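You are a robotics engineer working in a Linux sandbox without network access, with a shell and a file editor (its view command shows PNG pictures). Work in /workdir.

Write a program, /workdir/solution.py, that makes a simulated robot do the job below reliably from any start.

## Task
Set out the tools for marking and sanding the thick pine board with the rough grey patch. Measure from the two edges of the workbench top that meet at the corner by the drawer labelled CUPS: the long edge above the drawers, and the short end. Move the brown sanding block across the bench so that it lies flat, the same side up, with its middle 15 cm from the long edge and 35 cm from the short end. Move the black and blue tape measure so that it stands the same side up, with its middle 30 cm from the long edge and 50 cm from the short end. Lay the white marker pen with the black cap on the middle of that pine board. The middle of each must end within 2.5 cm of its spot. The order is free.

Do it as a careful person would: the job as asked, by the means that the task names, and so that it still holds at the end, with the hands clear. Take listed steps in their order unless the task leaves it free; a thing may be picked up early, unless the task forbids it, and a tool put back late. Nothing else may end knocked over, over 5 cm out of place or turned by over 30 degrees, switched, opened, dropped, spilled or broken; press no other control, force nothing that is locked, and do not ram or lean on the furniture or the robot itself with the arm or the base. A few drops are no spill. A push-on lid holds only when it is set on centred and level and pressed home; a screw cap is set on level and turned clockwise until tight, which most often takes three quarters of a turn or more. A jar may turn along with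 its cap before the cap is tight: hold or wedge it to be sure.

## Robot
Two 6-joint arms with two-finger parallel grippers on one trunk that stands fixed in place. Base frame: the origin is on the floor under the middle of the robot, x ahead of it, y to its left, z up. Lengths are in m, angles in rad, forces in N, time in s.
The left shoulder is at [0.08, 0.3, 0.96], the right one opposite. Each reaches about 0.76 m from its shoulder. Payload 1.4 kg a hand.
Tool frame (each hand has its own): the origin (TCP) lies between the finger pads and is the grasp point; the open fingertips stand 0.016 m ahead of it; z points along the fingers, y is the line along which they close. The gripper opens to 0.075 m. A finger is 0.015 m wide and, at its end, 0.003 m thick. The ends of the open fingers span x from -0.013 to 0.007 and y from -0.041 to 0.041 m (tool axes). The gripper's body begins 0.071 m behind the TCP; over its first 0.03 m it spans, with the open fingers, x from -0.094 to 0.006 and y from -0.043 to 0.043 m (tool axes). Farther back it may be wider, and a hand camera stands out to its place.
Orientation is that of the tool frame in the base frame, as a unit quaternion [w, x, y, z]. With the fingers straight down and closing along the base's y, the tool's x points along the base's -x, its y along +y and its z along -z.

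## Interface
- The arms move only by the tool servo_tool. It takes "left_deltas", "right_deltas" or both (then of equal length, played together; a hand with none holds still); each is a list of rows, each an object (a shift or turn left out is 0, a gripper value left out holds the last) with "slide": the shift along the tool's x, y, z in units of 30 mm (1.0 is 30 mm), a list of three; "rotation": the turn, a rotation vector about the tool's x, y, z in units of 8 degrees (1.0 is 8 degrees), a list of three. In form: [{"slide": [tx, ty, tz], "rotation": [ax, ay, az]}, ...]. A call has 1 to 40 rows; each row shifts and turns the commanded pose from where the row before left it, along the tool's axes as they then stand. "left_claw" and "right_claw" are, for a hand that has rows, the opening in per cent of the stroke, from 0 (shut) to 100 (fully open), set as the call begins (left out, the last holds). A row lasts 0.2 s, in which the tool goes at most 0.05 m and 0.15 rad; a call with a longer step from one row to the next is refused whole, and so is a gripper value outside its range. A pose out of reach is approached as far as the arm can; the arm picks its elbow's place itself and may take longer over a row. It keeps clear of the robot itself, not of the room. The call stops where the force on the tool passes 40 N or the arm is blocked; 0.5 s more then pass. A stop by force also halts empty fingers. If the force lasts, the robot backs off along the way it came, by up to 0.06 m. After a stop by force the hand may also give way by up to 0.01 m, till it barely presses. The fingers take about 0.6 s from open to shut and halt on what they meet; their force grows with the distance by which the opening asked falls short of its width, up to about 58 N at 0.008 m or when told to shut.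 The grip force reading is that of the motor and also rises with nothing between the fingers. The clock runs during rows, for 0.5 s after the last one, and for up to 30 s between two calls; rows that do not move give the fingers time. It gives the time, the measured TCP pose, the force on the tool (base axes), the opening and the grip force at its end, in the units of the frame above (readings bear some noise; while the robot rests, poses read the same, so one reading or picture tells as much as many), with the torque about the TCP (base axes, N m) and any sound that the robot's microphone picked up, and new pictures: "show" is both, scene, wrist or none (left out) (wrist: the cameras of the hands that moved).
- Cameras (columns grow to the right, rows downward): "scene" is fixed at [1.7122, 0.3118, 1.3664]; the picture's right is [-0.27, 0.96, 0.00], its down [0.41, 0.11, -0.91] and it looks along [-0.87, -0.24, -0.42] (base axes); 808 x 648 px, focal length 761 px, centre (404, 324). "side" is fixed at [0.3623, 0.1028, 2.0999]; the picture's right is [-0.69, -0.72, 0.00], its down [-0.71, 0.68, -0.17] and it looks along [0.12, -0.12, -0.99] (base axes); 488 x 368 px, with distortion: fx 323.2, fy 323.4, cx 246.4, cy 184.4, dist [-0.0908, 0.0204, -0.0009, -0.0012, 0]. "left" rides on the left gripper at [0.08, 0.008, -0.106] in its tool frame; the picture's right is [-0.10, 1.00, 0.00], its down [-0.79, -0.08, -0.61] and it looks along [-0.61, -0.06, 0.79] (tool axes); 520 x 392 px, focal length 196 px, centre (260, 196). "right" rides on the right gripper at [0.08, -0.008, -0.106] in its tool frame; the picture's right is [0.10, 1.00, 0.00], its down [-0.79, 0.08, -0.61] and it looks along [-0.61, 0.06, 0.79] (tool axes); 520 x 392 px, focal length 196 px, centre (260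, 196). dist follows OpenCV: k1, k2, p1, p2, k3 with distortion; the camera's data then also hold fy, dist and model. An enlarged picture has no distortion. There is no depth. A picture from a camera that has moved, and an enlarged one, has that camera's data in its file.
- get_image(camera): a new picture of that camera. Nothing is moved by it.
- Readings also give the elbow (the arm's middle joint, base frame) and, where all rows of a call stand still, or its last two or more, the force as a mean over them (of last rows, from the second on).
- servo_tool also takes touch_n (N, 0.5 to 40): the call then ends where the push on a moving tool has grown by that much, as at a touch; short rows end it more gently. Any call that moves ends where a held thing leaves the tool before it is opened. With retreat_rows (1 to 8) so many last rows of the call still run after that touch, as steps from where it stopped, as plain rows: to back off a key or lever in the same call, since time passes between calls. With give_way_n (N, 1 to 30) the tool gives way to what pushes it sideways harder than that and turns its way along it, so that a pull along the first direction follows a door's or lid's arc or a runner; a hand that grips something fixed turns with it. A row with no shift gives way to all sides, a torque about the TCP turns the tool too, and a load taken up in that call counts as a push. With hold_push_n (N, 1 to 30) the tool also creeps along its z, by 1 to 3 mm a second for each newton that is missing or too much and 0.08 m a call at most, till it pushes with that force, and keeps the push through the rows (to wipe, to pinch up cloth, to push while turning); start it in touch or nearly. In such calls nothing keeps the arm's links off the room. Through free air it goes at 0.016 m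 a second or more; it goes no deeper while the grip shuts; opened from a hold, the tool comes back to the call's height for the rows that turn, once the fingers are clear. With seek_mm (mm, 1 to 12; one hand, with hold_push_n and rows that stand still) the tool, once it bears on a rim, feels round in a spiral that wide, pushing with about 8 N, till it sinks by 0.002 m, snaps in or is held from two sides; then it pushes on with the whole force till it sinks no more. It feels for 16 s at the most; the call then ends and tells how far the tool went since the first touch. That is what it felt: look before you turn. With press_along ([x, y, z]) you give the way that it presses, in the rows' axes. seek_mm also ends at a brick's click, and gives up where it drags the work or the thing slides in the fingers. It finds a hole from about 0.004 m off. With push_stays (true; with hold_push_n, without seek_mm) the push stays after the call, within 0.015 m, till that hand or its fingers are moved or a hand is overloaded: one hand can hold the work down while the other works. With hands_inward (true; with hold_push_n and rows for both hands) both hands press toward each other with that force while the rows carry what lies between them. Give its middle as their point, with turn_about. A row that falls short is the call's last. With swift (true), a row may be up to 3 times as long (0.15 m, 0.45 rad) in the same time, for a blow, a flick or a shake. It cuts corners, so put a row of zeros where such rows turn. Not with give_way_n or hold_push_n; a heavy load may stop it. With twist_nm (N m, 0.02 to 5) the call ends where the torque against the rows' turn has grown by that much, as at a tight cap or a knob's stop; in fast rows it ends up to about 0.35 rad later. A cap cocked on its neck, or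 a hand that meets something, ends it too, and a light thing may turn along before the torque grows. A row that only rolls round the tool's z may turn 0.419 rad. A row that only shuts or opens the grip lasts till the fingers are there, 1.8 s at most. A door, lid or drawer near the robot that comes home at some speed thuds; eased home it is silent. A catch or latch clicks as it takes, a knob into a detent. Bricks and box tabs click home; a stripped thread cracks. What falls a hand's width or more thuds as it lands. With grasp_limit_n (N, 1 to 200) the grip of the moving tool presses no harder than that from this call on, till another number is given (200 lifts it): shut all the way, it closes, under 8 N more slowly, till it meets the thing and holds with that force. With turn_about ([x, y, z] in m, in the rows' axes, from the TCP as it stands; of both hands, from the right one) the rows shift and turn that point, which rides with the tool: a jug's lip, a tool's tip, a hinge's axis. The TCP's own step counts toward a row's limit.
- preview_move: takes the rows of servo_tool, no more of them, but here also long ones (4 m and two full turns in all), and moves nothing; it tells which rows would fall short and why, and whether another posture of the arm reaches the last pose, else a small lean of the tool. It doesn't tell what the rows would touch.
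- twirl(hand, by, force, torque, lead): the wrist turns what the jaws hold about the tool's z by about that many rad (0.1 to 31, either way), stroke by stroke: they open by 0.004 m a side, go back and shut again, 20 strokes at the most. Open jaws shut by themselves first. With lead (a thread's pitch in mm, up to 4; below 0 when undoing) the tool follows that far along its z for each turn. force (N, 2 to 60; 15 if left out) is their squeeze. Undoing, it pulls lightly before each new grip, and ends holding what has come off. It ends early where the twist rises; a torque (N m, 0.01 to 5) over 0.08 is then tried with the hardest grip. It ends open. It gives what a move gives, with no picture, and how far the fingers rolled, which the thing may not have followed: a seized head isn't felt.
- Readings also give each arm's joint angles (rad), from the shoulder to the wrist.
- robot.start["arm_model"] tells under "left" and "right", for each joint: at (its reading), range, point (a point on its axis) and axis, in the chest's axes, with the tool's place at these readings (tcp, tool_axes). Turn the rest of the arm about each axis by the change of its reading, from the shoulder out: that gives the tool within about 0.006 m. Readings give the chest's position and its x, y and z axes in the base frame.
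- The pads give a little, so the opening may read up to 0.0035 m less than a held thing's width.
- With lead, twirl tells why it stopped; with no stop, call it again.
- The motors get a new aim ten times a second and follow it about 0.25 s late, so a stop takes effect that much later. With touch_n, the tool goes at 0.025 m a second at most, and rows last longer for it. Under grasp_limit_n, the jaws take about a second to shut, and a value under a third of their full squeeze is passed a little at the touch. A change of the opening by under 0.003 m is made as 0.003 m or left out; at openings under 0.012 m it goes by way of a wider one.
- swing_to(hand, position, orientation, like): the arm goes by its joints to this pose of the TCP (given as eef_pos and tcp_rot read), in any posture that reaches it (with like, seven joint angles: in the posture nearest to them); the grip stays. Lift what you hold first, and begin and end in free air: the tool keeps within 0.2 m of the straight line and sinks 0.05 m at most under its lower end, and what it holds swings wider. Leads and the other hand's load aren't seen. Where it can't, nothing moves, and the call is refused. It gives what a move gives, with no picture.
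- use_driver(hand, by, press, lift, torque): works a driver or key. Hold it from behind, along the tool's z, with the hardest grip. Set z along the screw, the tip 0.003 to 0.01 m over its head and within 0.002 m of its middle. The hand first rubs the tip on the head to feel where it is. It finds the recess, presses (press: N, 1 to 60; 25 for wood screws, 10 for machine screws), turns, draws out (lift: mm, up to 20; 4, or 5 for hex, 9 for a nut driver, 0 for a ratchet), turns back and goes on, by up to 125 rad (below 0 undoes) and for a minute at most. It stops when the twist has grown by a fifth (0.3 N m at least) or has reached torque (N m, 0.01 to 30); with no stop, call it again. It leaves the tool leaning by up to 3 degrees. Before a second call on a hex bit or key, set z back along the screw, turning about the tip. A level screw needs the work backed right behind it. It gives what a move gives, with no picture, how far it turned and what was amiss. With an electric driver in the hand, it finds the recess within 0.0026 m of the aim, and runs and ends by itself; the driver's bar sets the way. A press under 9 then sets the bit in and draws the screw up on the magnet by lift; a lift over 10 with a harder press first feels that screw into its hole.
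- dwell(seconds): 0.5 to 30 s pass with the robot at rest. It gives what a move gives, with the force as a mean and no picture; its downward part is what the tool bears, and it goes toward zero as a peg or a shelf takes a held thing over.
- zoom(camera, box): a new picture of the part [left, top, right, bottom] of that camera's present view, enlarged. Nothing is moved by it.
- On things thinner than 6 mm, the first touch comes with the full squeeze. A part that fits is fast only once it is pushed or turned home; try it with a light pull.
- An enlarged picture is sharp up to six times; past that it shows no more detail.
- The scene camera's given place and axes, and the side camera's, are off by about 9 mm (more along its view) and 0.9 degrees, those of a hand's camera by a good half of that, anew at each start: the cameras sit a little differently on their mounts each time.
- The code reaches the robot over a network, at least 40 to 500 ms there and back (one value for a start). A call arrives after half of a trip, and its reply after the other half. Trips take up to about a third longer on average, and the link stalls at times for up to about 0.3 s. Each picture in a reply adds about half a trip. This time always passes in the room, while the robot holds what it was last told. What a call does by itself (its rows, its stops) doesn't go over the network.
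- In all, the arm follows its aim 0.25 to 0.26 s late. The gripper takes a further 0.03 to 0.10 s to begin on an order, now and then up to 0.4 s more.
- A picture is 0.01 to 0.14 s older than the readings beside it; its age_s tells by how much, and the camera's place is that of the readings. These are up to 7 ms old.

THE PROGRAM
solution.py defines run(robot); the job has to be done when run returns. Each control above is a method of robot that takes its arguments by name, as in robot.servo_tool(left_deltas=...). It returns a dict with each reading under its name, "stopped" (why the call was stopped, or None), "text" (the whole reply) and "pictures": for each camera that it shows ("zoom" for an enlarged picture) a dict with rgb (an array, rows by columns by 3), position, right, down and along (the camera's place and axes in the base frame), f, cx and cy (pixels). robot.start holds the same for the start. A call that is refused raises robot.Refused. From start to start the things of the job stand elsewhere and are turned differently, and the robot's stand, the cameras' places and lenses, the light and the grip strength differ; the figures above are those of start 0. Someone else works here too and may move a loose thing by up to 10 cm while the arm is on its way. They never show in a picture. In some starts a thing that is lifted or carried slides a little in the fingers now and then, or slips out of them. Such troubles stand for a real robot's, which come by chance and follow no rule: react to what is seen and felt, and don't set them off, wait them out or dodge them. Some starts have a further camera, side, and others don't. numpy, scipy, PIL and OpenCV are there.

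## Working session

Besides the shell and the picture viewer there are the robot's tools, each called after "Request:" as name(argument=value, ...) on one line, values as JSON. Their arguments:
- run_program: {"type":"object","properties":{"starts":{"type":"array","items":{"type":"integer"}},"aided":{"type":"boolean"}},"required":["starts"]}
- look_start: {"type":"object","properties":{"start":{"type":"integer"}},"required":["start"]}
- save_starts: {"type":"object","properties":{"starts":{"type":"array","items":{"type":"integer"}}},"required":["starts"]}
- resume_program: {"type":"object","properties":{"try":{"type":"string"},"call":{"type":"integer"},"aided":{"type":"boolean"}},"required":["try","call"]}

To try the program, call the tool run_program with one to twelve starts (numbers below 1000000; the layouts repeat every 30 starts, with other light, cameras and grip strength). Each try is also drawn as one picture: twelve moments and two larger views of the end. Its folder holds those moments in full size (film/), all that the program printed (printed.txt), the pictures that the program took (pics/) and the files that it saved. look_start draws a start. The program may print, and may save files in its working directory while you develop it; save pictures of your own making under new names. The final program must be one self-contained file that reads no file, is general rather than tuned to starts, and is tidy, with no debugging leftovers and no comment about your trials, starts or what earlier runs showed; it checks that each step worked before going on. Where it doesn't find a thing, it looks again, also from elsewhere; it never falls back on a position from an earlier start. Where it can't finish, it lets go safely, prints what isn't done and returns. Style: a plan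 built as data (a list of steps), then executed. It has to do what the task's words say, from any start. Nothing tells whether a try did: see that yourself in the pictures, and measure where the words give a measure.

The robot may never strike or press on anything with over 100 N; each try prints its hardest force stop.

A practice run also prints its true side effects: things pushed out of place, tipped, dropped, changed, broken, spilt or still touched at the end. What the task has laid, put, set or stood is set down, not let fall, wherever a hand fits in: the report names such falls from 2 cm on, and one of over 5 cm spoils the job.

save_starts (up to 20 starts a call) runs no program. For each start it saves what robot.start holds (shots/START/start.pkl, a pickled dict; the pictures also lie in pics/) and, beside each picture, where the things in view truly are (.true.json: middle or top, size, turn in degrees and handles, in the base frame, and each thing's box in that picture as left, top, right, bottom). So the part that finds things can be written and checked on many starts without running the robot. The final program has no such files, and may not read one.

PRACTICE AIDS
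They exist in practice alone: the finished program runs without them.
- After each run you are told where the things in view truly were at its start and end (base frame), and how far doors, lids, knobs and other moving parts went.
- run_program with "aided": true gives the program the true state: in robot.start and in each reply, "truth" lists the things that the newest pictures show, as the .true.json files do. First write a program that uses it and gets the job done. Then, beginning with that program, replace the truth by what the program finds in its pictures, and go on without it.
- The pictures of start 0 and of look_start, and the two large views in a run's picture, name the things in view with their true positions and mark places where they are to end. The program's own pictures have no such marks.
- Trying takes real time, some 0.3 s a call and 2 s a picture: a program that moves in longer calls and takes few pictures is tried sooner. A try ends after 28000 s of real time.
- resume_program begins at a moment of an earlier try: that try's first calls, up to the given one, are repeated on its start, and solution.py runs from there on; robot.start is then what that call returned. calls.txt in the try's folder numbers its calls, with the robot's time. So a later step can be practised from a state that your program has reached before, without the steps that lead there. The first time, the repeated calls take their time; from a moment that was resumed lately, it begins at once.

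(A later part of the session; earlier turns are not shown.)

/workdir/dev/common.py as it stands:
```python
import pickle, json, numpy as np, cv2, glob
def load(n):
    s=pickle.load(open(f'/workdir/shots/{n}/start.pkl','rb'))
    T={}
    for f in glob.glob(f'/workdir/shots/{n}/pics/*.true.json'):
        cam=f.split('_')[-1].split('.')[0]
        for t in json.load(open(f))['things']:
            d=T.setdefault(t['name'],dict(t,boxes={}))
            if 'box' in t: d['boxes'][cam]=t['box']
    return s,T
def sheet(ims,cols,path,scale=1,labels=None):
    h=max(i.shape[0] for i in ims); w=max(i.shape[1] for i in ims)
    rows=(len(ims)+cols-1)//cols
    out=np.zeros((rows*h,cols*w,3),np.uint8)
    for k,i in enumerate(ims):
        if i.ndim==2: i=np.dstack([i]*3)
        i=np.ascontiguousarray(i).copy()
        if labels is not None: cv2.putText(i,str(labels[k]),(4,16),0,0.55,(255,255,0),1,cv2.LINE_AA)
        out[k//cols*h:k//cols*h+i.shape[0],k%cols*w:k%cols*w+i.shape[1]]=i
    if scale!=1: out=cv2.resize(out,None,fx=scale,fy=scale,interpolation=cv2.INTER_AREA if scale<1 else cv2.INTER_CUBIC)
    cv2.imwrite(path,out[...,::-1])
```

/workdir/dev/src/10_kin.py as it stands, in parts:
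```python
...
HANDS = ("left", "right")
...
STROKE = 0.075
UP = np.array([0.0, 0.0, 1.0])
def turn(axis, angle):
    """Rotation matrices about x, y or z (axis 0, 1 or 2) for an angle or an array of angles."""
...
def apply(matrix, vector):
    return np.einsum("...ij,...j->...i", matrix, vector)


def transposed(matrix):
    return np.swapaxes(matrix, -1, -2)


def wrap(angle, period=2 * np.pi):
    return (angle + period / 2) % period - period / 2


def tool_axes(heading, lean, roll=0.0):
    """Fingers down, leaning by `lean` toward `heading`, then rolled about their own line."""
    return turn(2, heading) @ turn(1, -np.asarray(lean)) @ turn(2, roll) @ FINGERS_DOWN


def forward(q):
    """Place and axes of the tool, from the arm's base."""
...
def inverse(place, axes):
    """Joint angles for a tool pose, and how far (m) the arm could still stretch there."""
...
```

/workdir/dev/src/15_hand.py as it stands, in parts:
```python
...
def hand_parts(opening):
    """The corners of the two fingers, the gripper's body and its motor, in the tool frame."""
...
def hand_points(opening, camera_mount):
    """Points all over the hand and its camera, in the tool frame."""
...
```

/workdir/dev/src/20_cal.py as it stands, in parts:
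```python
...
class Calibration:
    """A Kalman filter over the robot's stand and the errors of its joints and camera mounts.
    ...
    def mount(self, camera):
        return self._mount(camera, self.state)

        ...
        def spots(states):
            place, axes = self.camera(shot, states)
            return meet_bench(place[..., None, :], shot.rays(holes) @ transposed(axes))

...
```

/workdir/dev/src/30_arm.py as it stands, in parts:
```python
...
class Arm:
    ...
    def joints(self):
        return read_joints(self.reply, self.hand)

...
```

```bash
cd /workdir/dev; cat > t10.py <<'E'
import pickle,numpy as np
np.set_printoptions(precision=2,suppress=True,linewidth=200)
L=pickle.load(open('../runs/007_start1/id.pkl','rb'))
prev=None
for h,tag,t,a,q,st in L[:55]:
    print(tag,round(t,1),'trail',np.degrees(a-q),'moved',np.degrees(q-prev) if prev is not None else ''); prev=q
L=pickle.load(open('../runs/007_start9/id.pkl','rb'))
for i,(h,tag,t,a,q,st) in enumerate(L):
    if st: print(i,h,tag,t,q,st[:150])
E
python t10.py; grep -n -i "stop" ../runs/007_start9/calls.txt | cut -c1-260 | head
```

```text
swing 3.5 trail [ 0.1   2.25 -2.45  1.83  0.36  0.16] moved 
dwell 6.3 trail [ 0.1   2.25 -2.91  1.83  0.36  0.16] moved [0.   0.   0.46 0.   0.   0.  ]
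dwell 9.1 trail [ 0.1   2.25 -2.91  1.83  0.36  0.16] moved [0. 0. 0. 0. 0. 0.]
step 10.0 trail [ 0.27  1.97 -3.14  1.72  0.59  0.22] moved [ 0.23 -0.11  0.63 -0.29  0.17  0.34]
step 11.0 trail [ 0.38  2.14 -2.11  2.12  0.48 -0.07] moved [ 0.29 -0.57 -0.63 -0.8   0.52  0.69]
step 12.0 trail [ 0.49 -0.38 -0.22 -0.28  0.08  0.22] moved [ 0.29  2.12 -1.49  2.01  0.8   0.11]
step 12.9 trail [ 0.26  0.77 -4.23  1.32  0.25  0.22] moved [ 0.63 -1.55  4.41 -2.01  0.23  0.4 ]
step 13.9 trail [ 0.26  1.34 -2.75  1.32  0.36  0.21] moved [ 0.4  -0.97 -1.09 -0.4   0.29  0.4 ]
step 14.9 trail [ 0.2   1.23 -2.06  0.81  0.59  0.21] moved [ 0.46 -0.29 -0.29  0.11  0.17  0.4 ]
step 15.9 trail [ 0.2   2.72 -7.16  3.45  0.64  0.33] moved [ 0.4  -1.89  5.5  -3.04  0.34  0.29]
step 16.9 trail [ 0.26  2.72 -6.01  3.22  0.47  0.27] moved [ 0.34 -0.4  -0.74 -0.17  0.57  0.46]
dwell 19.6 trail [ 0.26  2.72 -6.01  3.22  0.47  0.27] moved [0. 0. 0. 0. 0. 0.]
step 20.6 trail [-0.03  1.23 -1.83  1.15  0.19 -0.13] moved [-0.11  1.89 -4.58  2.46 -0.11  0.  ]
step 21.6 trail [-0.2   2.43 -6.36  3.33 -0.16 -0.24] moved [-0.23 -0.8   4.13 -1.78 -0.06 -0.29]
step 22.5 trail [-0.2   1.57 -2.92  1.61 -0.16 -0.24] moved [-0.4   1.26 -3.84  2.12 -0.4  -0.4 ]
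step 23.6 trail [-0.14  1.74 -4.23  1.84 -0.21 -0.24] moved [-0.46  0.23  0.92  0.17 -0.34 -0.4 ]
step 24.7 trail [-0.19  1.57 -2.74  1.55 -0.21 -0.24] moved [-0.34  0.57 -1.89  0.69 -0.4  -0.4 ]
step 25.7 trail [-0.14  2.03 -3.43  1.95 -0.32 -0.36] moved [-0.46 -0.06  0.29  0.   -0.29 -0.29]
step 26.6 trail [-0.02  0.94 -3.94  1.21 -0.44 -0.35] moved [-0.52  1.49  0.11  1.15 -0.29 -0.4 ]
step 27.8 trail [-0.02  2.37 -4.75  2.41 -0.55 -0.35] moved [-0.4  -1.03  0.4  -0.8  -0.29 -0.4 ]
dwell 30.6 trail [-0.02  2.37 -4.63  2.41 -0.55 -0.35] moved [ 0.    0.   -0.11  0.    0.    0.  ]
step 31.5 trail [-0.13  3.35 -8.64  4.12 -0.55 -0.24] moved [-0.29 -0.97  4.41 -1.72 -0.4  -0.52]
step 32.5 trail [-0.13  2.56 -2.46  1.99 -0.21 -0.47] moved [-0.4   0.8  -5.79  2.12 -0.74 -0.17]
step 33.5 trail [-0.13  0.04 -0.85 -0.31 -0.2  -0.46] moved [-0.4   2.52 -1.2   2.29 -0.4  -0.4 ]
step 34.5 trail [-0.13 -0.   -1.71  0.6  -0.32 -0.35] moved [-0.4   0.06  1.26 -0.92 -0.29 -0.52]
step 35.5 trail [-0.13  0.46 -2.75  1.27 -0.55 -0.23] moved [-0.4  -0.46  1.43 -0.69 -0.17 -0.52]
step 36.5 trail [-0.13  0.99 -0.05  0.58 -0.32 -0.17] moved [-0.4  -0.52 -2.29  0.69 -0.63 -0.46]
step 37.4 trail [-0.13  0.83  0.17  0.57 -0.32 -0.29] moved [-0.4   0.17  0.17  0.   -0.4  -0.29]
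step 38.6 trail [-0.01 -1.   -1.32 -0.42 -0.43 -0.29] moved [-0.52  1.83  1.89  0.97 -0.29 -0.4 ]
dwell 41.4 trail [-0.01 -0.88 -1.26  0.04 -0.31 -0.29] moved [ 0.   -0.11 -0.06 -0.46 -0.11  0.  ]
step 42.3 trail [0.16 0.88 0.86 0.97 0.09 0.11] moved [ 0.23 -1.78 -2.52 -0.92  0.    0.  ]
step 43.3 trail [ 0.39 -0.1  -0.23 -0.23  0.26  0.11] moved [0.17 0.97 0.69 1.2  0.23 0.4 ]
step 44.3 trail [ 0.1  -1.71  0.86 -1.3   0.54  0.23] moved [ 0.69  1.6  -1.49  1.09  0.11  0.29]
step 45.3 trail [ 0.27  0.4  -2.86  0.37  0.66  0.22] moved [ 0.23 -2.12  3.32 -1.66  0.29  0.4 ]
step 46.3 trail [ 0.16  2.57 -6.12  2.78  0.88  0.34] moved [ 0.52 -2.18  2.86 -2.41  0.17  0.29]
step 47.2 trail [ 0.16  2.38 -6.24  2.79  0.48  0.45] moved [ 0.4   0.17 -0.29  0.    0.8   0.29]
step 48.2 trail [ 0.15  3.58 -8.53  4.35  0.6   0.45] moved [ 0.4  -1.2   1.89 -1.55  0.29  0.4 ]
step 49.4 trail [ 0.15  2.42 -4.75  2.75  0.59  0.22] moved [ 0.4   1.15 -4.18  1.6   0.4   0.63]
dwell 52.2 trail [ 0.15  2.42 -4.75  2.75  0.59  0.16] moved [0.   0.   0.   0.   0.   0.06]
line 53.5 trail [ 0. -0.  0. -0. -0. -0.] moved [ 1.95  0.17 -1.6  -0.29 -0.69 -0.97]
dwell 55.3 trail [ 0.   -1.03  0.97 -0.92 -0.    0.11] moved [ 0.    1.03 -0.97  0.92  0.   -0.11]
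line 56.3 trail [ 0. -0.  0. -0. -0. -0.] moved [-0.06  0.46 -1.15  0.52  0.    0.11]
dwell 58.1 trail [ 0.   -0.    0.   -0.   -0.    0.11] moved [ 0.    0.    0.    0.    0.   -0.11]
line 59.1 trail [ 0. -0.  0. -0. -0.  0.] moved [0. 0. 0. 0. 0. 0.]
dwell 60.8 trail [-0.06 -0.    0.   -0.   -0.    0.  ] moved [0.06 0.   0.   0.   0.   0.  ]
line 62.5 trail [ 0.08 -1.69  0.57 -0.65 -0.14 -0.09] moved [ 0.4  -7.56 14.61 -4.13 -0.17 -0.29]
dwell 64.2 trail [ 0.08 -1.58  0.28 -0.48 -0.14  0.02] moved [ 0.   -0.11  0.29 -0.17  0.   -0.11]
line 65.7 trail [ 0.  0. -0.  0.  0.  0.] moved [  0.63   6.07 -12.89   4.07  -0.29  -0.4 ]
dwell 67.5 trail [ 0.11 -0.52  0.17 -0.52  0.    0.  ] moved [-0.11  0.52 -0.17  0.52  0.    0.  ]
line 68.4 trail [ 0. -0.  0. -0.  0. -0.] moved [-0.11  0.4  -0.11  0.29  0.    0.11]
dwell 70.2 trail [ 0.   -0.    0.23 -0.    0.   -0.  ] moved [ 0.    0.   -0.23  0.    0.    0.  ]
line 71.2 trail [ 0. -0.  0. -0. -0. -0.] moved [-0.4  -0.4   0.    0.29  0.06  0.11]
dwell 73.0 trail [ 0.   -0.11  0.34 -0.   -0.   -0.  ] moved [ 0.    0.11 -0.34  0.    0.    0.  ]
line 74.0 trail [-0. -0.  0. -0. -0. -0.] moved [-0.17  0.4   0.06  0.4   0.    0.06]
dwell 75.8 trail [-0.   -0.    0.57 -0.   -0.   -0.  ] moved [ 0.    0.   -0.57  0.    0.    0.  ]
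113 right step 172.2 [ 0.2   0.97  0.41  1.1  -0.13 -0.13] stopped in row 1 (right hand): the force on the tool passed its limit at 40 N (the readings are from after the stop); the commanded pose is now the me
129 right step 190.8 [ 0.2   0.94  0.43  1.06 -0.13 -0.13] stopped in row 1 (right hand): the force on the tool passed its limit at 40 N (the readings are from after the stop); the commanded pose is now the me
136 right step 199.9 [ 0.15  0.96  0.42  1.11 -0.17 -0.17] stopped in row 1 (right hand): the force on the tool passed its limit at 40 N (the readings are from after the stop); the commanded pose is now the me
138 right step 202.2 [ 0.14  0.97  0.42  1.1  -0.18 -0.18] stopped in row 1 (right hand): the force on the tool passed its limit at 40 N (the readings are from after the stop); the commanded pose is now the me
141 right step 207.6 [ 0.14  0.99  0.41  1.12 -0.18 -0.18] stopped in row 1 (right hand): the force on the tool passed its limit at 40 N (the readings are from after the stop); the commanded pose is now the me
```

```bash
cd /workdir/dev; cat > t10.py <<'E'
exec(open('src/10_kin.py').read())
import pickle
np.set_printoptions(precision=2,suppress=True,linewidth=200)
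L=pickle.load(open('../runs/007_start1/id.pkl','rb'))
print(L[0][3],inverse(*forward(L[0][3]))[1])
prev=None
for h,tag,t,a,q,st in L[55:110:1]:
    if tag!='dwell' or prev is None or t<90: print(tag,'trail',np.degrees(a-q),(forward(a)[0]-forward(q)[0])*1000, 'dq',np.sign(np.round(np.degrees(q-prev),1)).astype(int) if prev is not None and tag=='line' else '')
    prev=q
E
python t10.py
```

```text
[-0.19  1.    0.24  1.13  0.14  0.14] 2.220446049250313e-16
swing trail [ 0.16 -1.9   0.57 -0.12  0.11 -0.27] [-2.33  2.8  11.56] dq 
dwell trail [ 0.16 -1.9   0.57 -0.12  0.11 -0.27] [-2.33  2.8  11.56] dq 
dwell trail [ 0.16 -1.78  0.57 -0.12  0.11 -0.27] [-2.22  2.76 10.7 ] dq 
step trail [ 0.28 -2.07  1.31 -0.64  0.34 -0.27] [-1.82  4.24  9.68] dq 
step trail [ 0.56 -2.07  2.   -1.04  0.11 -0.38] [-1.44  5.84  6.66] dq 
step trail [ 0.33 -1.66  1.37 -0.63  0.46 -0.27] [-1.44  4.87  6.39] dq 
step trail [ 0.56 -1.49  0.79 -0.23  0.11 -0.39] [-1.3   5.73  7.5 ] dq 
step trail [ 0.56 -1.66  1.59 -0.75  0.05 -0.5 ] [-1.51  5.67  5.29] dq 
step trail [ 0.56 -2.    1.77 -1.03 -0.06 -0.27] [-1.36  5.07  7.22] dq 
step trail [ 0.44 -1.77  1.59 -0.74  0.22 -0.39] [-1.94  5.24  6.14] dq 
step trail [ 0.33 -2.06  1.99 -1.14  0.22 -0.28] [-1.97  4.18  6.64] dq 
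step trail [ 0.27 -1.37  1.08 -0.57 -0.18 -0.56] [-1.63  2.62  5.43] dq 
step trail [ 0.16 -0.97  1.08 -0.57 -0.46 -0.79] [-1.6   0.98  2.39] dq 
step trail [ 0.27 -0.46  0.11  0.17 -0.58 -1.08] [-1.44  1.76  2.67] dq 
step trail [ 0.05 -0.57  0.97 -0.46 -0.29 -0.79] [-1.34  0.53 -0.08] dq 
step trail [ 0.33 -0.17  0.51 -0.18 -0.69 -1.02] [-0.57  1.59 -1.12] dq 
step trail [ 0.16 -0.4   0.97 -0.46 -0.46 -0.79] [-0.96  0.86 -1.34] dq 
step trail [ 0.05 -0.81  1.71 -0.92 -0.29 -0.78] [-1.45  0.64 -1.52] dq 
step trail [ 0.16 -0.86  1.89 -0.92 -0.46 -0.67] [-1.75  1.11 -1.89] dq 
step trail [ 0.28 -0.87  1.89 -1.04 -0.46 -0.78] [-0.96  1.88 -1.78] dq 
step trail [ 0.17 -0.98  2.18 -1.04 -0.28 -0.9 ] [-1.84  1.91 -2.21] dq 
step trail [ 0.05 -1.15  2.18 -1.27 -0.45 -0.78] [-1.59  0.25 -0.77] dq 
step trail [ 0.05 -0.75  1.89 -0.87 -0.4  -0.66] [-1.99  0.53 -2.63] dq 
step trail [ 0.17 -0.75  1.89 -0.93 -0.68 -0.78] [-1.72  0.6  -2.57] dq 
step trail [ 0.06 -0.7   1.61 -0.64 -0.45 -0.66] [-2.19  0.49 -1.8 ] dq 
step trail [-0.06 -0.47  1.26 -0.47 -0.39 -1.06] [-2.08  0.01 -2.01] dq 
step trail [-0.06 -0.99  2.07 -0.93 -0.45 -0.77] [-2.69 -0.11 -1.53] dq 
step trail [ 0.23 -1.27  1.78 -0.87 -0.05 -0.49] [-1.24  2.7   1.82] dq 
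step trail [ 0.34 -1.67  1.78 -0.93  0.35 -0.38] [-0.65  4.57  4.8 ] dq 
step trail [ 0.46 -1.9   1.89 -0.93  0.23 -0.2 ] [-1.01  5.16  5.98] dq 
step trail [ 0.57 -1.78  1.49 -0.64  0.   -0.26] [-1.07  5.45  6.79] dq 
step trail [ 0.45 -1.96  1.66 -0.93  0.4  -0.21] [-0.51  5.44  7.42] dq 
step trail [ 0.45 -1.55  1.32 -0.64  0.23 -0.27] [-0.7   4.99  5.84] dq 
step trail [ 0.34 -1.9   1.6  -0.87 -0.06 -0.5 ] [-1.51  3.6   7.18] dq 
step trail [ 0.45 -2.07  1.77 -0.92  0.23 -0.38] [-1.35  5.27  7.71] dq 
line trail [ 0.58 -0.69  2.38 -0.96 -0.64 -0.89] [-0.51  3.78 -4.64] dq [ 1  1 -1  1 -1 -1]
line trail [ 0.02  0.55 -3.3   2.43  0.39 -0.28] [-2.01  2.62  9.07] dq [-1 -1  1 -1  1  1]
line trail [ 0.28  1.88 -3.69  1.85  0.31 -0.53] [3.03 2.52 0.72] dq [ 0  1 -1  1  0  0]
line trail [ 0. -0.  0.  0.  0. -0.] [-0.  0.  0.] dq [ 1 -1  1 -1  0 -1]
line trail [-0.01 -0.63 -0.12  0.21 -0.43  0.04] [-1.66 -0.84  4.76] dq [ 1 -1  1 -1 -1 -1]
line trail [-0.05 -0.03 -0.52  0.7  -0.36  0.03] [-1.98 -0.82  2.19] dq [ 1  1 -1  1 -1 -1]
line trail [ 0. -0.  0.  0.  0.  0.] [0. 0. 0.] dq [-1  1 -1  1  1  1]
line trail [ 0.44 -0.77 -0.51  0.21 -0.34 -0.65] [0.12 3.07 7.89] dq [ 1 -1  1 -1 -1 -1]
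```

```bash
cd /workdir/dev; cat > t10.py <<'E'
exec(open('src/10_kin.py').read())
import pickle
np.set_printoptions(precision=2,suppress=True,linewidth=200)
for n in (1,9):
    L=pickle.load(open(f'../runs/007_start{n}/id.pkl','rb'))
    o=[]
    for h,tag,t,a,q,st in L:
        if tag in('line','step'):
            short=np.abs(a-q).max()<1e-6
            o.append((inverse(*forward(a))[1]*1000,q[2],short,bool(st),np.degrees(Rotation.from_matrix(forward(a)[1].T@forward(q)[1]).magnitude())))
    o=np.array(o)
    print('short: stretch',np.sort(o[o[:,2]>0,0]))
    for lo,hi in ((0,.5),(.5,2),(2,4),(4,7),(7,10),(10,15),(15,30),(30,99)):
        m=(o[:,0]>=lo)&(o[:,0]<hi)&(o[:,2]==0)
        if m.any(): print(lo,hi,m.sum(),'elbow',o[m,1].min(),o[m,1].max(),'angle err',o[m,4].mean().round(2),o[m,4].max().round(2))
E
python t10.py; grep -m3 -i "reach" ../runs/007_start1/calls.txt | cut -c1-400; sed -n 1,4p ../runs/007_start1/calls.txt | cut -c1-300
```

```text
short: stretch [0.   0.   0.   0.01 0.02 0.02 0.03 0.1  0.1  0.12 0.15 0.18 0.19 0.5  0.84 5.37 5.37 6.26]
0 0.5 64 elbow 0.26 0.414 angle err 1.03 2.76
0.5 2 1 elbow 0.461 0.461 angle err 0.95 0.95
2 4 2 elbow 0.433 0.524 angle err 0.74 1.0
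4 7 3 elbow 0.513 0.599 angle err 1.06 1.77
10 15 1 elbow 0.693 0.693 angle err 1.03 1.03
15 30 67 elbow 0.695 0.922 angle err 0.87 1.42
30 99 4 elbow 0.963 1.119 angle err 0.8 1.12
short: stretch [ 0.04  0.05  0.09  0.12  0.17  0.21  0.22  0.23  0.25  0.33  0.48  0.79  1.05  1.82  1.97  2.06  2.11  2.23  3.8   5.56  6.18 17.4 ]
0 0.5 61 elbow 0.234 0.435 angle err 1.32 5.13
0.5 2 1 elbow 0.438 0.438 angle err 12.41 12.41
2 4 2 elbow 0.476 0.534 angle err 0.52 0.54
4 7 2 elbow 0.565 0.6 angle err 1.28 1.76
10 15 1 elbow 0.679 0.679 angle err 0.75 0.75
15 30 67 elbow 0.716 0.937 angle err 1.77 8.28
30 99 4 elbow 0.96 1.103 angle err 2.71 5.13
1 3.5 s servo_tool
2 6.3 s dwell
3 9.1 s dwell
4 10.0 s servo_tool
```

```bash
cd /workdir/dev; cat > src/18_things.py <<'E'


# ----------------------------------------------------------------------------------------------
# The things of the job. A thing's pose is x, y, z of the middle of its foot, and its yaw.
# ----------------------------------------------------------------------------------------------
@dataclass(frozen=True)
class Kind:
    name: str
    size: tuple
    tip_heights: tuple = ()   # where the fingertips may take it, above its foot; the best first
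    grip_offsets: tuple = ()  # and how far before its middle
    twists: tuple = (0,)      # by how many degrees the closing fingers may turn it

    def footprint(self, step=0.01):
        along, across = (np.linspace(-side / 2, side / 2, int(side / step) + 2) for side in self.size[:2])
        return np.array(list(itertools.product(along, across, [0.0])))


BLOCK = Kind("sanding block", (0.11, 0.062, 0.03), (0.006, 0.012, 0.017), (0, 0.012, 0.024, 0.036))
TAPE = Kind("tape measure", (0.072, 0.032, 0.067), (0.022, 0.03), (0, 0.008), (0, -8, 8, -16, 16))
MARKER = Kind("marker pen", (0.135, 0.02, 0.018), (0.0,), (0, 0.012, 0.024, 0.036, 0.048, 0.058), (0, -10, 10))
BOARD = Kind("pine board", (0.2, 0.14, 0.019))
MOVED = (TAPE, BLOCK, MARKER)


def posed(pose, points):
    """Points of a thing's frame in the bench frame, for one pose or many."""
    return pose[..., None, :3] + points @ transposed(turn(2, pose[..., 3]))
E
cat > src/50_plan.py <<'E'


# ----------------------------------------------------------------------------------------------
# Planning: which hand takes which thing how, along which route, and in which order.
# ----------------------------------------------------------------------------------------------
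READY = 0.08        # the hand comes in and backs out this far along its fingers
LIFT = 0.02         # a carried thing keeps this far above what it passes
LEAST_REACH, EASY_REACH = 0.005, 0.025


@dataclass
class Terrain:
    """The height of whatever stands on the bench, on a grid."""
    origin: np.ndarray
    heights: np.ndarray
    cell = 0.005

    def cells(self, points):
        index = np.rint((points[..., :2] - self.origin) / self.cell).astype(int)
        return np.clip(index[..., 0], 0, len(self.heights) - 1), np.clip(index[..., 1], 0, len(self.heights.T) - 1)

    def gap(self, points):
        """How far the lowest of each set of points stands above the terrain."""
        return (points[..., 2] - self.heights[self.cells(points)]).min(-1)

    def with_things(self, things, margin):
        heights = self.heights.copy()
        for kind, pose in things.items():
            cells = self.cells(posed(pose, kind.footprint(self.cell / 2)))
            heights[cells] = np.maximum(heights[cells], pose[2] + kind.size[2])
        width = 2 * round(margin / self.cell) + 1
        return Terrain(self.origin, cv2.dilate(heights, cv2.getStructuringElement(cv2.MORPH_ELLIPSE, (width,) * 2)))


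@dataclass
class Grasp:
    """The pose of a tool in the frame of the thing that it takes: one, or many in arrays."""
    hand: str
    place: np.ndarray
    axes: np.ndarray
    cost: np.ndarray = 0.0

    def __getitem__(self, index):
        return Grasp(self.hand, self.place[index], self.axes[index], self.cost[index])

    def on(self, pose, back=0.0):
        spin = turn(2, pose[..., 3])
        axes = spin @ self.axes
        return pose[..., :3] + apply(spin, self.place) - back * axes[..., 2], axes


@dataclass
class Move:
    kind: Kind
    grasp: Grasp
    start: np.ndarray
    end: np.ndarray
    route: np.ndarray
    cost: float
    dragged: bool = False


def tip_drop(axes):
    """How far the lowest corner of the shut fingertips lies below the TCP."""
    return -(np.vstack(hand_parts(0.0)[:2])[[0, 1, 2, 3, 10, 11, 12, 13]] @ transposed(axes))[..., 2].min(-1)


def pinches(kind, hand):
    lean, offset, height = np.array(list(itertools.product(
        np.radians(np.arange(0, 64, 3)), kind.grip_offsets, kind.tip_heights))).T
    axes = tool_axes(0.0, lean)
    place = np.c_[-offset, 0 * offset, height + tip_drop(axes)]
    cost = 1.5 * (offset / (0.35 * kind.size[0]))**2 + 100 * (height - kind.tip_heights[0]) + 0.3 * lean**2
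    return Grasp(hand, place, axes, cost)


class Planner:
    def __init__(self, calibration, clutter, bounds):
        self.calibration, self.clutter, self.bounds = calibration, clutter, bounds

    def hand(self, hand, opening):
        return hand_points(opening, self.calibration.mount(hand))

    def reach(self, hand, place, axes):
        return self.calibration.joints(hand, place, axes)[1]

    def strain(self, grasps, poses, terrain, opening=STROKE):
        """The cost of each grasp at each pose: endless where it is out of reach or meets something."""
        place, axes = grasps.on(poses[:, None])
        ready = place - READY * axes[..., 2]
        reach = np.min([self.reach(grasps.hand, at, axes) for at in (place, place + LIFT * UP, ready)], 0)
        cost = np.full(reach.shape, np.inf)
        good = reach > LEAST_REACH
        hand = self.hand(grasps.hand, opening)
        points = place[good][:, None] + hand @ transposed(axes[good])
        out = axes[good][:, None, :, 2]
        body = hand[:, 2] < -0.02
        gap = np.min([terrain.gap(points[:, body] - back * out) for back in np.linspace(0, READY, 4)], 0)
        tips = np.min([terrain.gap(points[:, ~body] - back * out) for back in np.linspace(0, READY, 4)], 0)
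        cost[good] = np.where((gap > 0.003) & (tips > -0.001),
                              4 * np.maximum(1 - reach[good] / EASY_REACH, 0)**2
                              + 3 * np.maximum(1 - gap / 0.02, 0)**2, np.inf)
        return cost

    def route(self, kind, grasp, start, end, terrain):
        """The lowest and shortest carry between two poses, and its cost."""
        way = end - start
        way[3] = wrap(way[3])
        share = np.linspace(0, 1, 25)[:, None]
        points = np.vstack([kind.footprint(0.015), grasp.place + self.hand(grasp.hand, kind.size[1]) @ grasp.axes.T])
        points = points[points[:, 2] < 0.1]
        aside = np.arange(-3, 4) * 0.035
        for bends in ([[0, 0, 0, 0]], list(itertools.product(aside, aside, [0], [-way[3] / 4, 0, way[3] / 4]))):
            routes = start + share * way + 4 * share * (1 - share) * np.array(bends)[:, None]
            routes[..., 2] = 0
            floor = np.maximum(-terrain.gap(posed(routes, points)).min(-1), max(start[2], end[2]))
            routes[..., 2] = floor[:, None] + LIFT
            reach = self.reach(grasp.hand, *grasp.on(routes)).min(-1)
            costs = (100 * (floor - max(start[2], end[2])) + 8 * np.linalg.norm(np.array(bends)[:, :2], axis=1)
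                     + 4 * np.maximum(1 - reach / (2 * LEAST_REACH), 0)**2)
            costs[(reach < LEAST_REACH) | (routes[..., 0].min(-1) < min(start[0], self.bounds[0] + 0.05) - 0.005)] = np.inf
            if costs.min() < 0.1:
                break
        return routes[costs.argmin()], costs.min()

    def takes(self, kind, pose):
        """The poses in which closing fingers may get a thing, and their costs."""
        twists = np.radians(np.tile(kind.twists, 2))
        poses = np.tile(pose, (len(twists), 1))
        poses[:, 3] += twists + np.repeat([0, np.pi], len(kind.twists))
        return poses, 6 * np.abs(twists)

    def move(self, kind, pose, ends, terrain):
        """The best single move from a pose to one of several, or None."""
        starts, twist_cost = self.takes(kind, pose)
        turning = np.abs(wrap(ends[None, :, 3] - starts[:, None, 3]))
        options = []
        for hand in HANDS:
            grasps = pinches(kind, hand)
            taking = self.strain(grasps, starts, terrain) + twist_cost[:, None] + grasps.cost
            usable = np.isfinite(taking).any(0)
            grasps, taking = grasps[usable], taking[:, usable]
            costs = taking[:, None] + self.strain(grasps, ends, terrain) + 0.5 * turning[..., None]
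            for flat in np.argsort(costs, axis=None)[:8]:
                start, end, grasp = np.unravel_index(flat, costs.shape)
                options.append((costs[start, end, grasp], grasps[grasp], starts[start], ends[end]))
        best = None
        for cost, grasp, start, end in sorted(options, key=lambda option: option[0]):
            if cost >= (best.cost - 0.5 if best else np.inf):
                break
            route, route_cost = self.route(kind, grasp, start, end, terrain)
            if cost + route_cost < (best.cost if best else np.inf):
                best = Move(kind, grasp, start, end, route, cost + route_cost)
        return best

    def standing(self, kind, spots, terrain, turns):
        """The poses in which a thing has room at some spots."""
        poses = np.array([[*spot, yaw] for spot in spots for yaw in np.arange(turns) * 2 * np.pi / turns])
        return poses[terrain.gap(posed(poses, kind.footprint())) > -0.001]
E
cat > tp.py <<'E'
import glob,time
for f in sorted(glob.glob('src/*.py')): exec(open(f).read())
from common import *
np.set_printoptions(precision=3,suppress=True,linewidth=200)
def world(n):
    s,T=load(n); cal=Calibration(s); e=T['workbench end']['top']; c=np.array([e[0]-0.49,e[1]+0.21])
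    things={k:np.array([*T[k.name]['centre'][:2],0,np.radians(T[k.name]['yaw'])]) for k in (*MOVED,BOARD)}
    ter=Terrain(np.array([0.0,-0.8]),np.zeros((240,320),np.float32))
    ter=ter.with_things({Kind('scale',(0.22,0.17,0.03)):np.r_[c+[0.17,-0.12],0,0],Kind('t',(0.06,0.06,0.06)):np.r_[c+[0.37,-0.07],0,0],Kind('c',(0.06,0.06,0.1)):np.r_[c+[0.54,-0.30],0,0]},0)
    goals={BLOCK:np.r_[c+[0.15,-0.35],0],TAPE:np.r_[c+[0.3,-0.5],0],MARKER:np.r_[things[BOARD][:2],0.019]}
    return Planner(cal,ter,c),things,goals
def show(m):
    if m is None: return 'None'
    g=m.grasp; return '%s%s c%.1f L%.0f o%.0f z%.0f y%.0f>%.0f h%.0f'%(m.kind.name[:2],'~' if m.dragged else '',m.cost,np.degrees(np.arccos(-g.axes[2,2])),-g.place[0]*1000,g.place[2]*1000,np.degrees(wrap(m.start[3])),np.degrees(wrap(m.end[3])),m.route[0,2]*1000)+g.hand[0].upper()
if __name__=='__main__':
  for n in range(30):
    P,things,goals=world(n); t0=time.time(); o=[]
    for k in MOVED:
        ter=P.clutter.with_things({a:b for a,b in things.items() if a!=k},0.01)
        o.append(show(P.move(k,things[k],P.standing(k,[goals[k]],ter,24),ter)))
    print(n,'%.1f'%(time.time()-t0),*o,sep=' | ')
E
python tp.py
```

```text
0 | 0.3 | ta c0.7 L54 o0 z36 y90>45 h20R | sa c0.2 L24 o0 z23 y0>0 h21L | ma c0.2 L39 o0 z16 y0>0 h39R
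1 | 0.2 | ta c0.6 L51 o0 z37 y-90>-60 h20L | None | ma c0.1 L36 o0 z16 y0>0 h39R
2 | 0.3 | ta c1.1 L54 o0 z36 y-90>-60 h20L | sa c0.1 L36 o0 z22 y0>0 h20L | ma c0.2 L42 o0 z16 y0>0 h39R
3 | 0.2 | ta c0.6 L54 o0 z36 y-90>-60 h20L | sa c0.2 L45 o0 z22 y0>0 h20L | ma c0.1 L36 o0 z16 y0>0 h39R
4 | 0.2 | ta c0.6 L54 o0 z36 y-90>-60 h20L | sa c0.2 L45 o0 z22 y0>0 h20L | ma c0.2 L45 o0 z16 y0>0 h39R
5 | 0.1 | ta c1.5 L54 o0 z36 y-82>-45 h20L | None | ma c0.9 L48 o24 z15 y0>15 h39R
6 | 0.2 | ta c2.1 L51 o0 z37 y-82>-15 h20L | None | ma c1.0 L48 o24 z15 y0>15 h39R
7 | 0.2 | ta c0.5 L51 o0 z37 y-90>-60 h20L | sa c1.4 L48 o24 z21 y0>0 h20L | ma c0.1 L39 o0 z16 y0>0 h39R
8 | 0.3 | ta c0.8 L51 o0 z37 y-90>-30 h20L | sa c1.2 L39 o24 z22 y0>-15 h21L | ma c0.1 L30 o0 z17 y0>0 h39R
9 | 0.1 | ta c1.3 L48 o8 z37 y90>15 h20R | None | ma c1.3 L48 o36 z15 y0>0 h39R
10 | 0.2 | ta c2.3 L54 o0 z36 y-74>-30 h20L | sa c0.1 L36 o0 z22 y0>0 h20L | ma c2.7 L48 o48 z15 y0>15 h39R
11 | 0.1 | ta c2.5 L54 o0 z36 y-74>-30 h20L | sa c3.0 L54 o36 z31 y0>0 h20L | ma c1.5 L48 o36 z15 y0>15 h39R
12 | 0.3 | ta c1.3 L51 o0 z37 y-82>-60 h20L | sa c0.1 L27 o0 z23 y0>0 h20L | ma c0.1 L36 o0 z16 y0>0 h39R
13 | 0.4 | ta c0.7 L45 o0 z38 y-90>-45 h20L | sa c0.1 L30 o0 z23 y0>0 h20L | ma c0.1 L36 o0 z16 y0>0 h39R
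14 | 0.3 | ta c1.3 L51 o0 z37 y-82>-60 h20L | sa c0.2 L48 o0 z21 y0>0 h20L | ma c0.1 L24 o0 z17 y0>0 h39R
15 | 0.2 | ta c1.7 L54 o8 z36 y-90>-30 h20L | None | ma c0.8 L48 o24 z15 y0>0 h39R
16 | 0.2 | ta c0.5 L54 o0 z36 y90>60 h20R | sa c5.6 L57 o36 z31 y0>0 h20L | ma c1.2 L48 o36 z15 y0>0 h39R
17 | 0.2 | ta c0.5 L51 o0 z37 y-90>-60 h20L | sa c0.4 L48 o12 z21 y0>0 h20L | ma c0.4 L48 o0 z15 y0>0 h39R
18 | 0.4 | ta c0.6 L48 o0 z37 y90>45 h20R | sa c0.4 L33 o0 z23 y0>0 h20L | ma c0.1 L27 o0 z17 y0>0 h39R
19 | 0.3 | ta c0.5 L54 o0 z36 y-90>-60 h20L | sa c0.2 L39 o0 z22 y0>0 h20L | ma c0.1 L33 o0 z17 y0>0 h39R
20 | 0.3 | ta c2.6 L54 o8 z36 y-74>-60 h20L | sa c0.2 L42 o0 z22 y0>0 h20L | ma c0.1 L27 o0 z17 y0>0 h39R
21 | 0.3 | ta c1.0 L45 o0 z38 y-90>-30 h20L | sa c0.4 L30 o0 z23 y0>0 h20L | ma c0.0 L18 o0 z17 y0>0 h39R
22 | 0.1 | ta c6.6 L57 o0 z44 y-74>-45 h20L | None | ma c0.2 L42 o0 z16 y0>0 h39R
23 | 0.2 | ta c0.5 L51 o0 z37 y-90>-60 h20L | sa c0.1 L39 o0 z22 y0>0 h20L | ma c0.1 L39 o0 z16 y0>0 h39R
24 | 0.2 | ta c0.5 L54 o0 z36 y-90>-60 h20L | sa c0.2 L45 o0 z22 y0>0 h20L | ma c0.3 L45 o12 z16 y0>0 h39R
25 | 0.2 | ta c1.8 L42 o0 z38 y-82>-45 h20L | None | ma c0.1 L21 o12 z17 y0>0 h39R
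26 | 0.2 | ta c0.9 L42 o8 z38 y-90>-30 h20L | sa c0.8 L21 o0 z23 y0>0 h20L | ma c0.1 L30 o0 z17 y0>0 h39R
27 | 0.2 | ta c0.6 L45 o0 z38 y-90>-45 h20L | sa c0.1 L24 o0 z23 y0>0 h20L | ma c0.2 L42 o0 z16 y0>0 h39R
28 | 0.1 | ta c3.0 L57 o0 z36 y-82>-15 h20L | None | None
29 | 0.2 | ta c0.6 L48 o0 z37 y-90>-45 h20L | sa c0.1 L36 o0 z22 y0>0 h20L | ma c0.5 L48 o12 z15 y0>0 h39R
```

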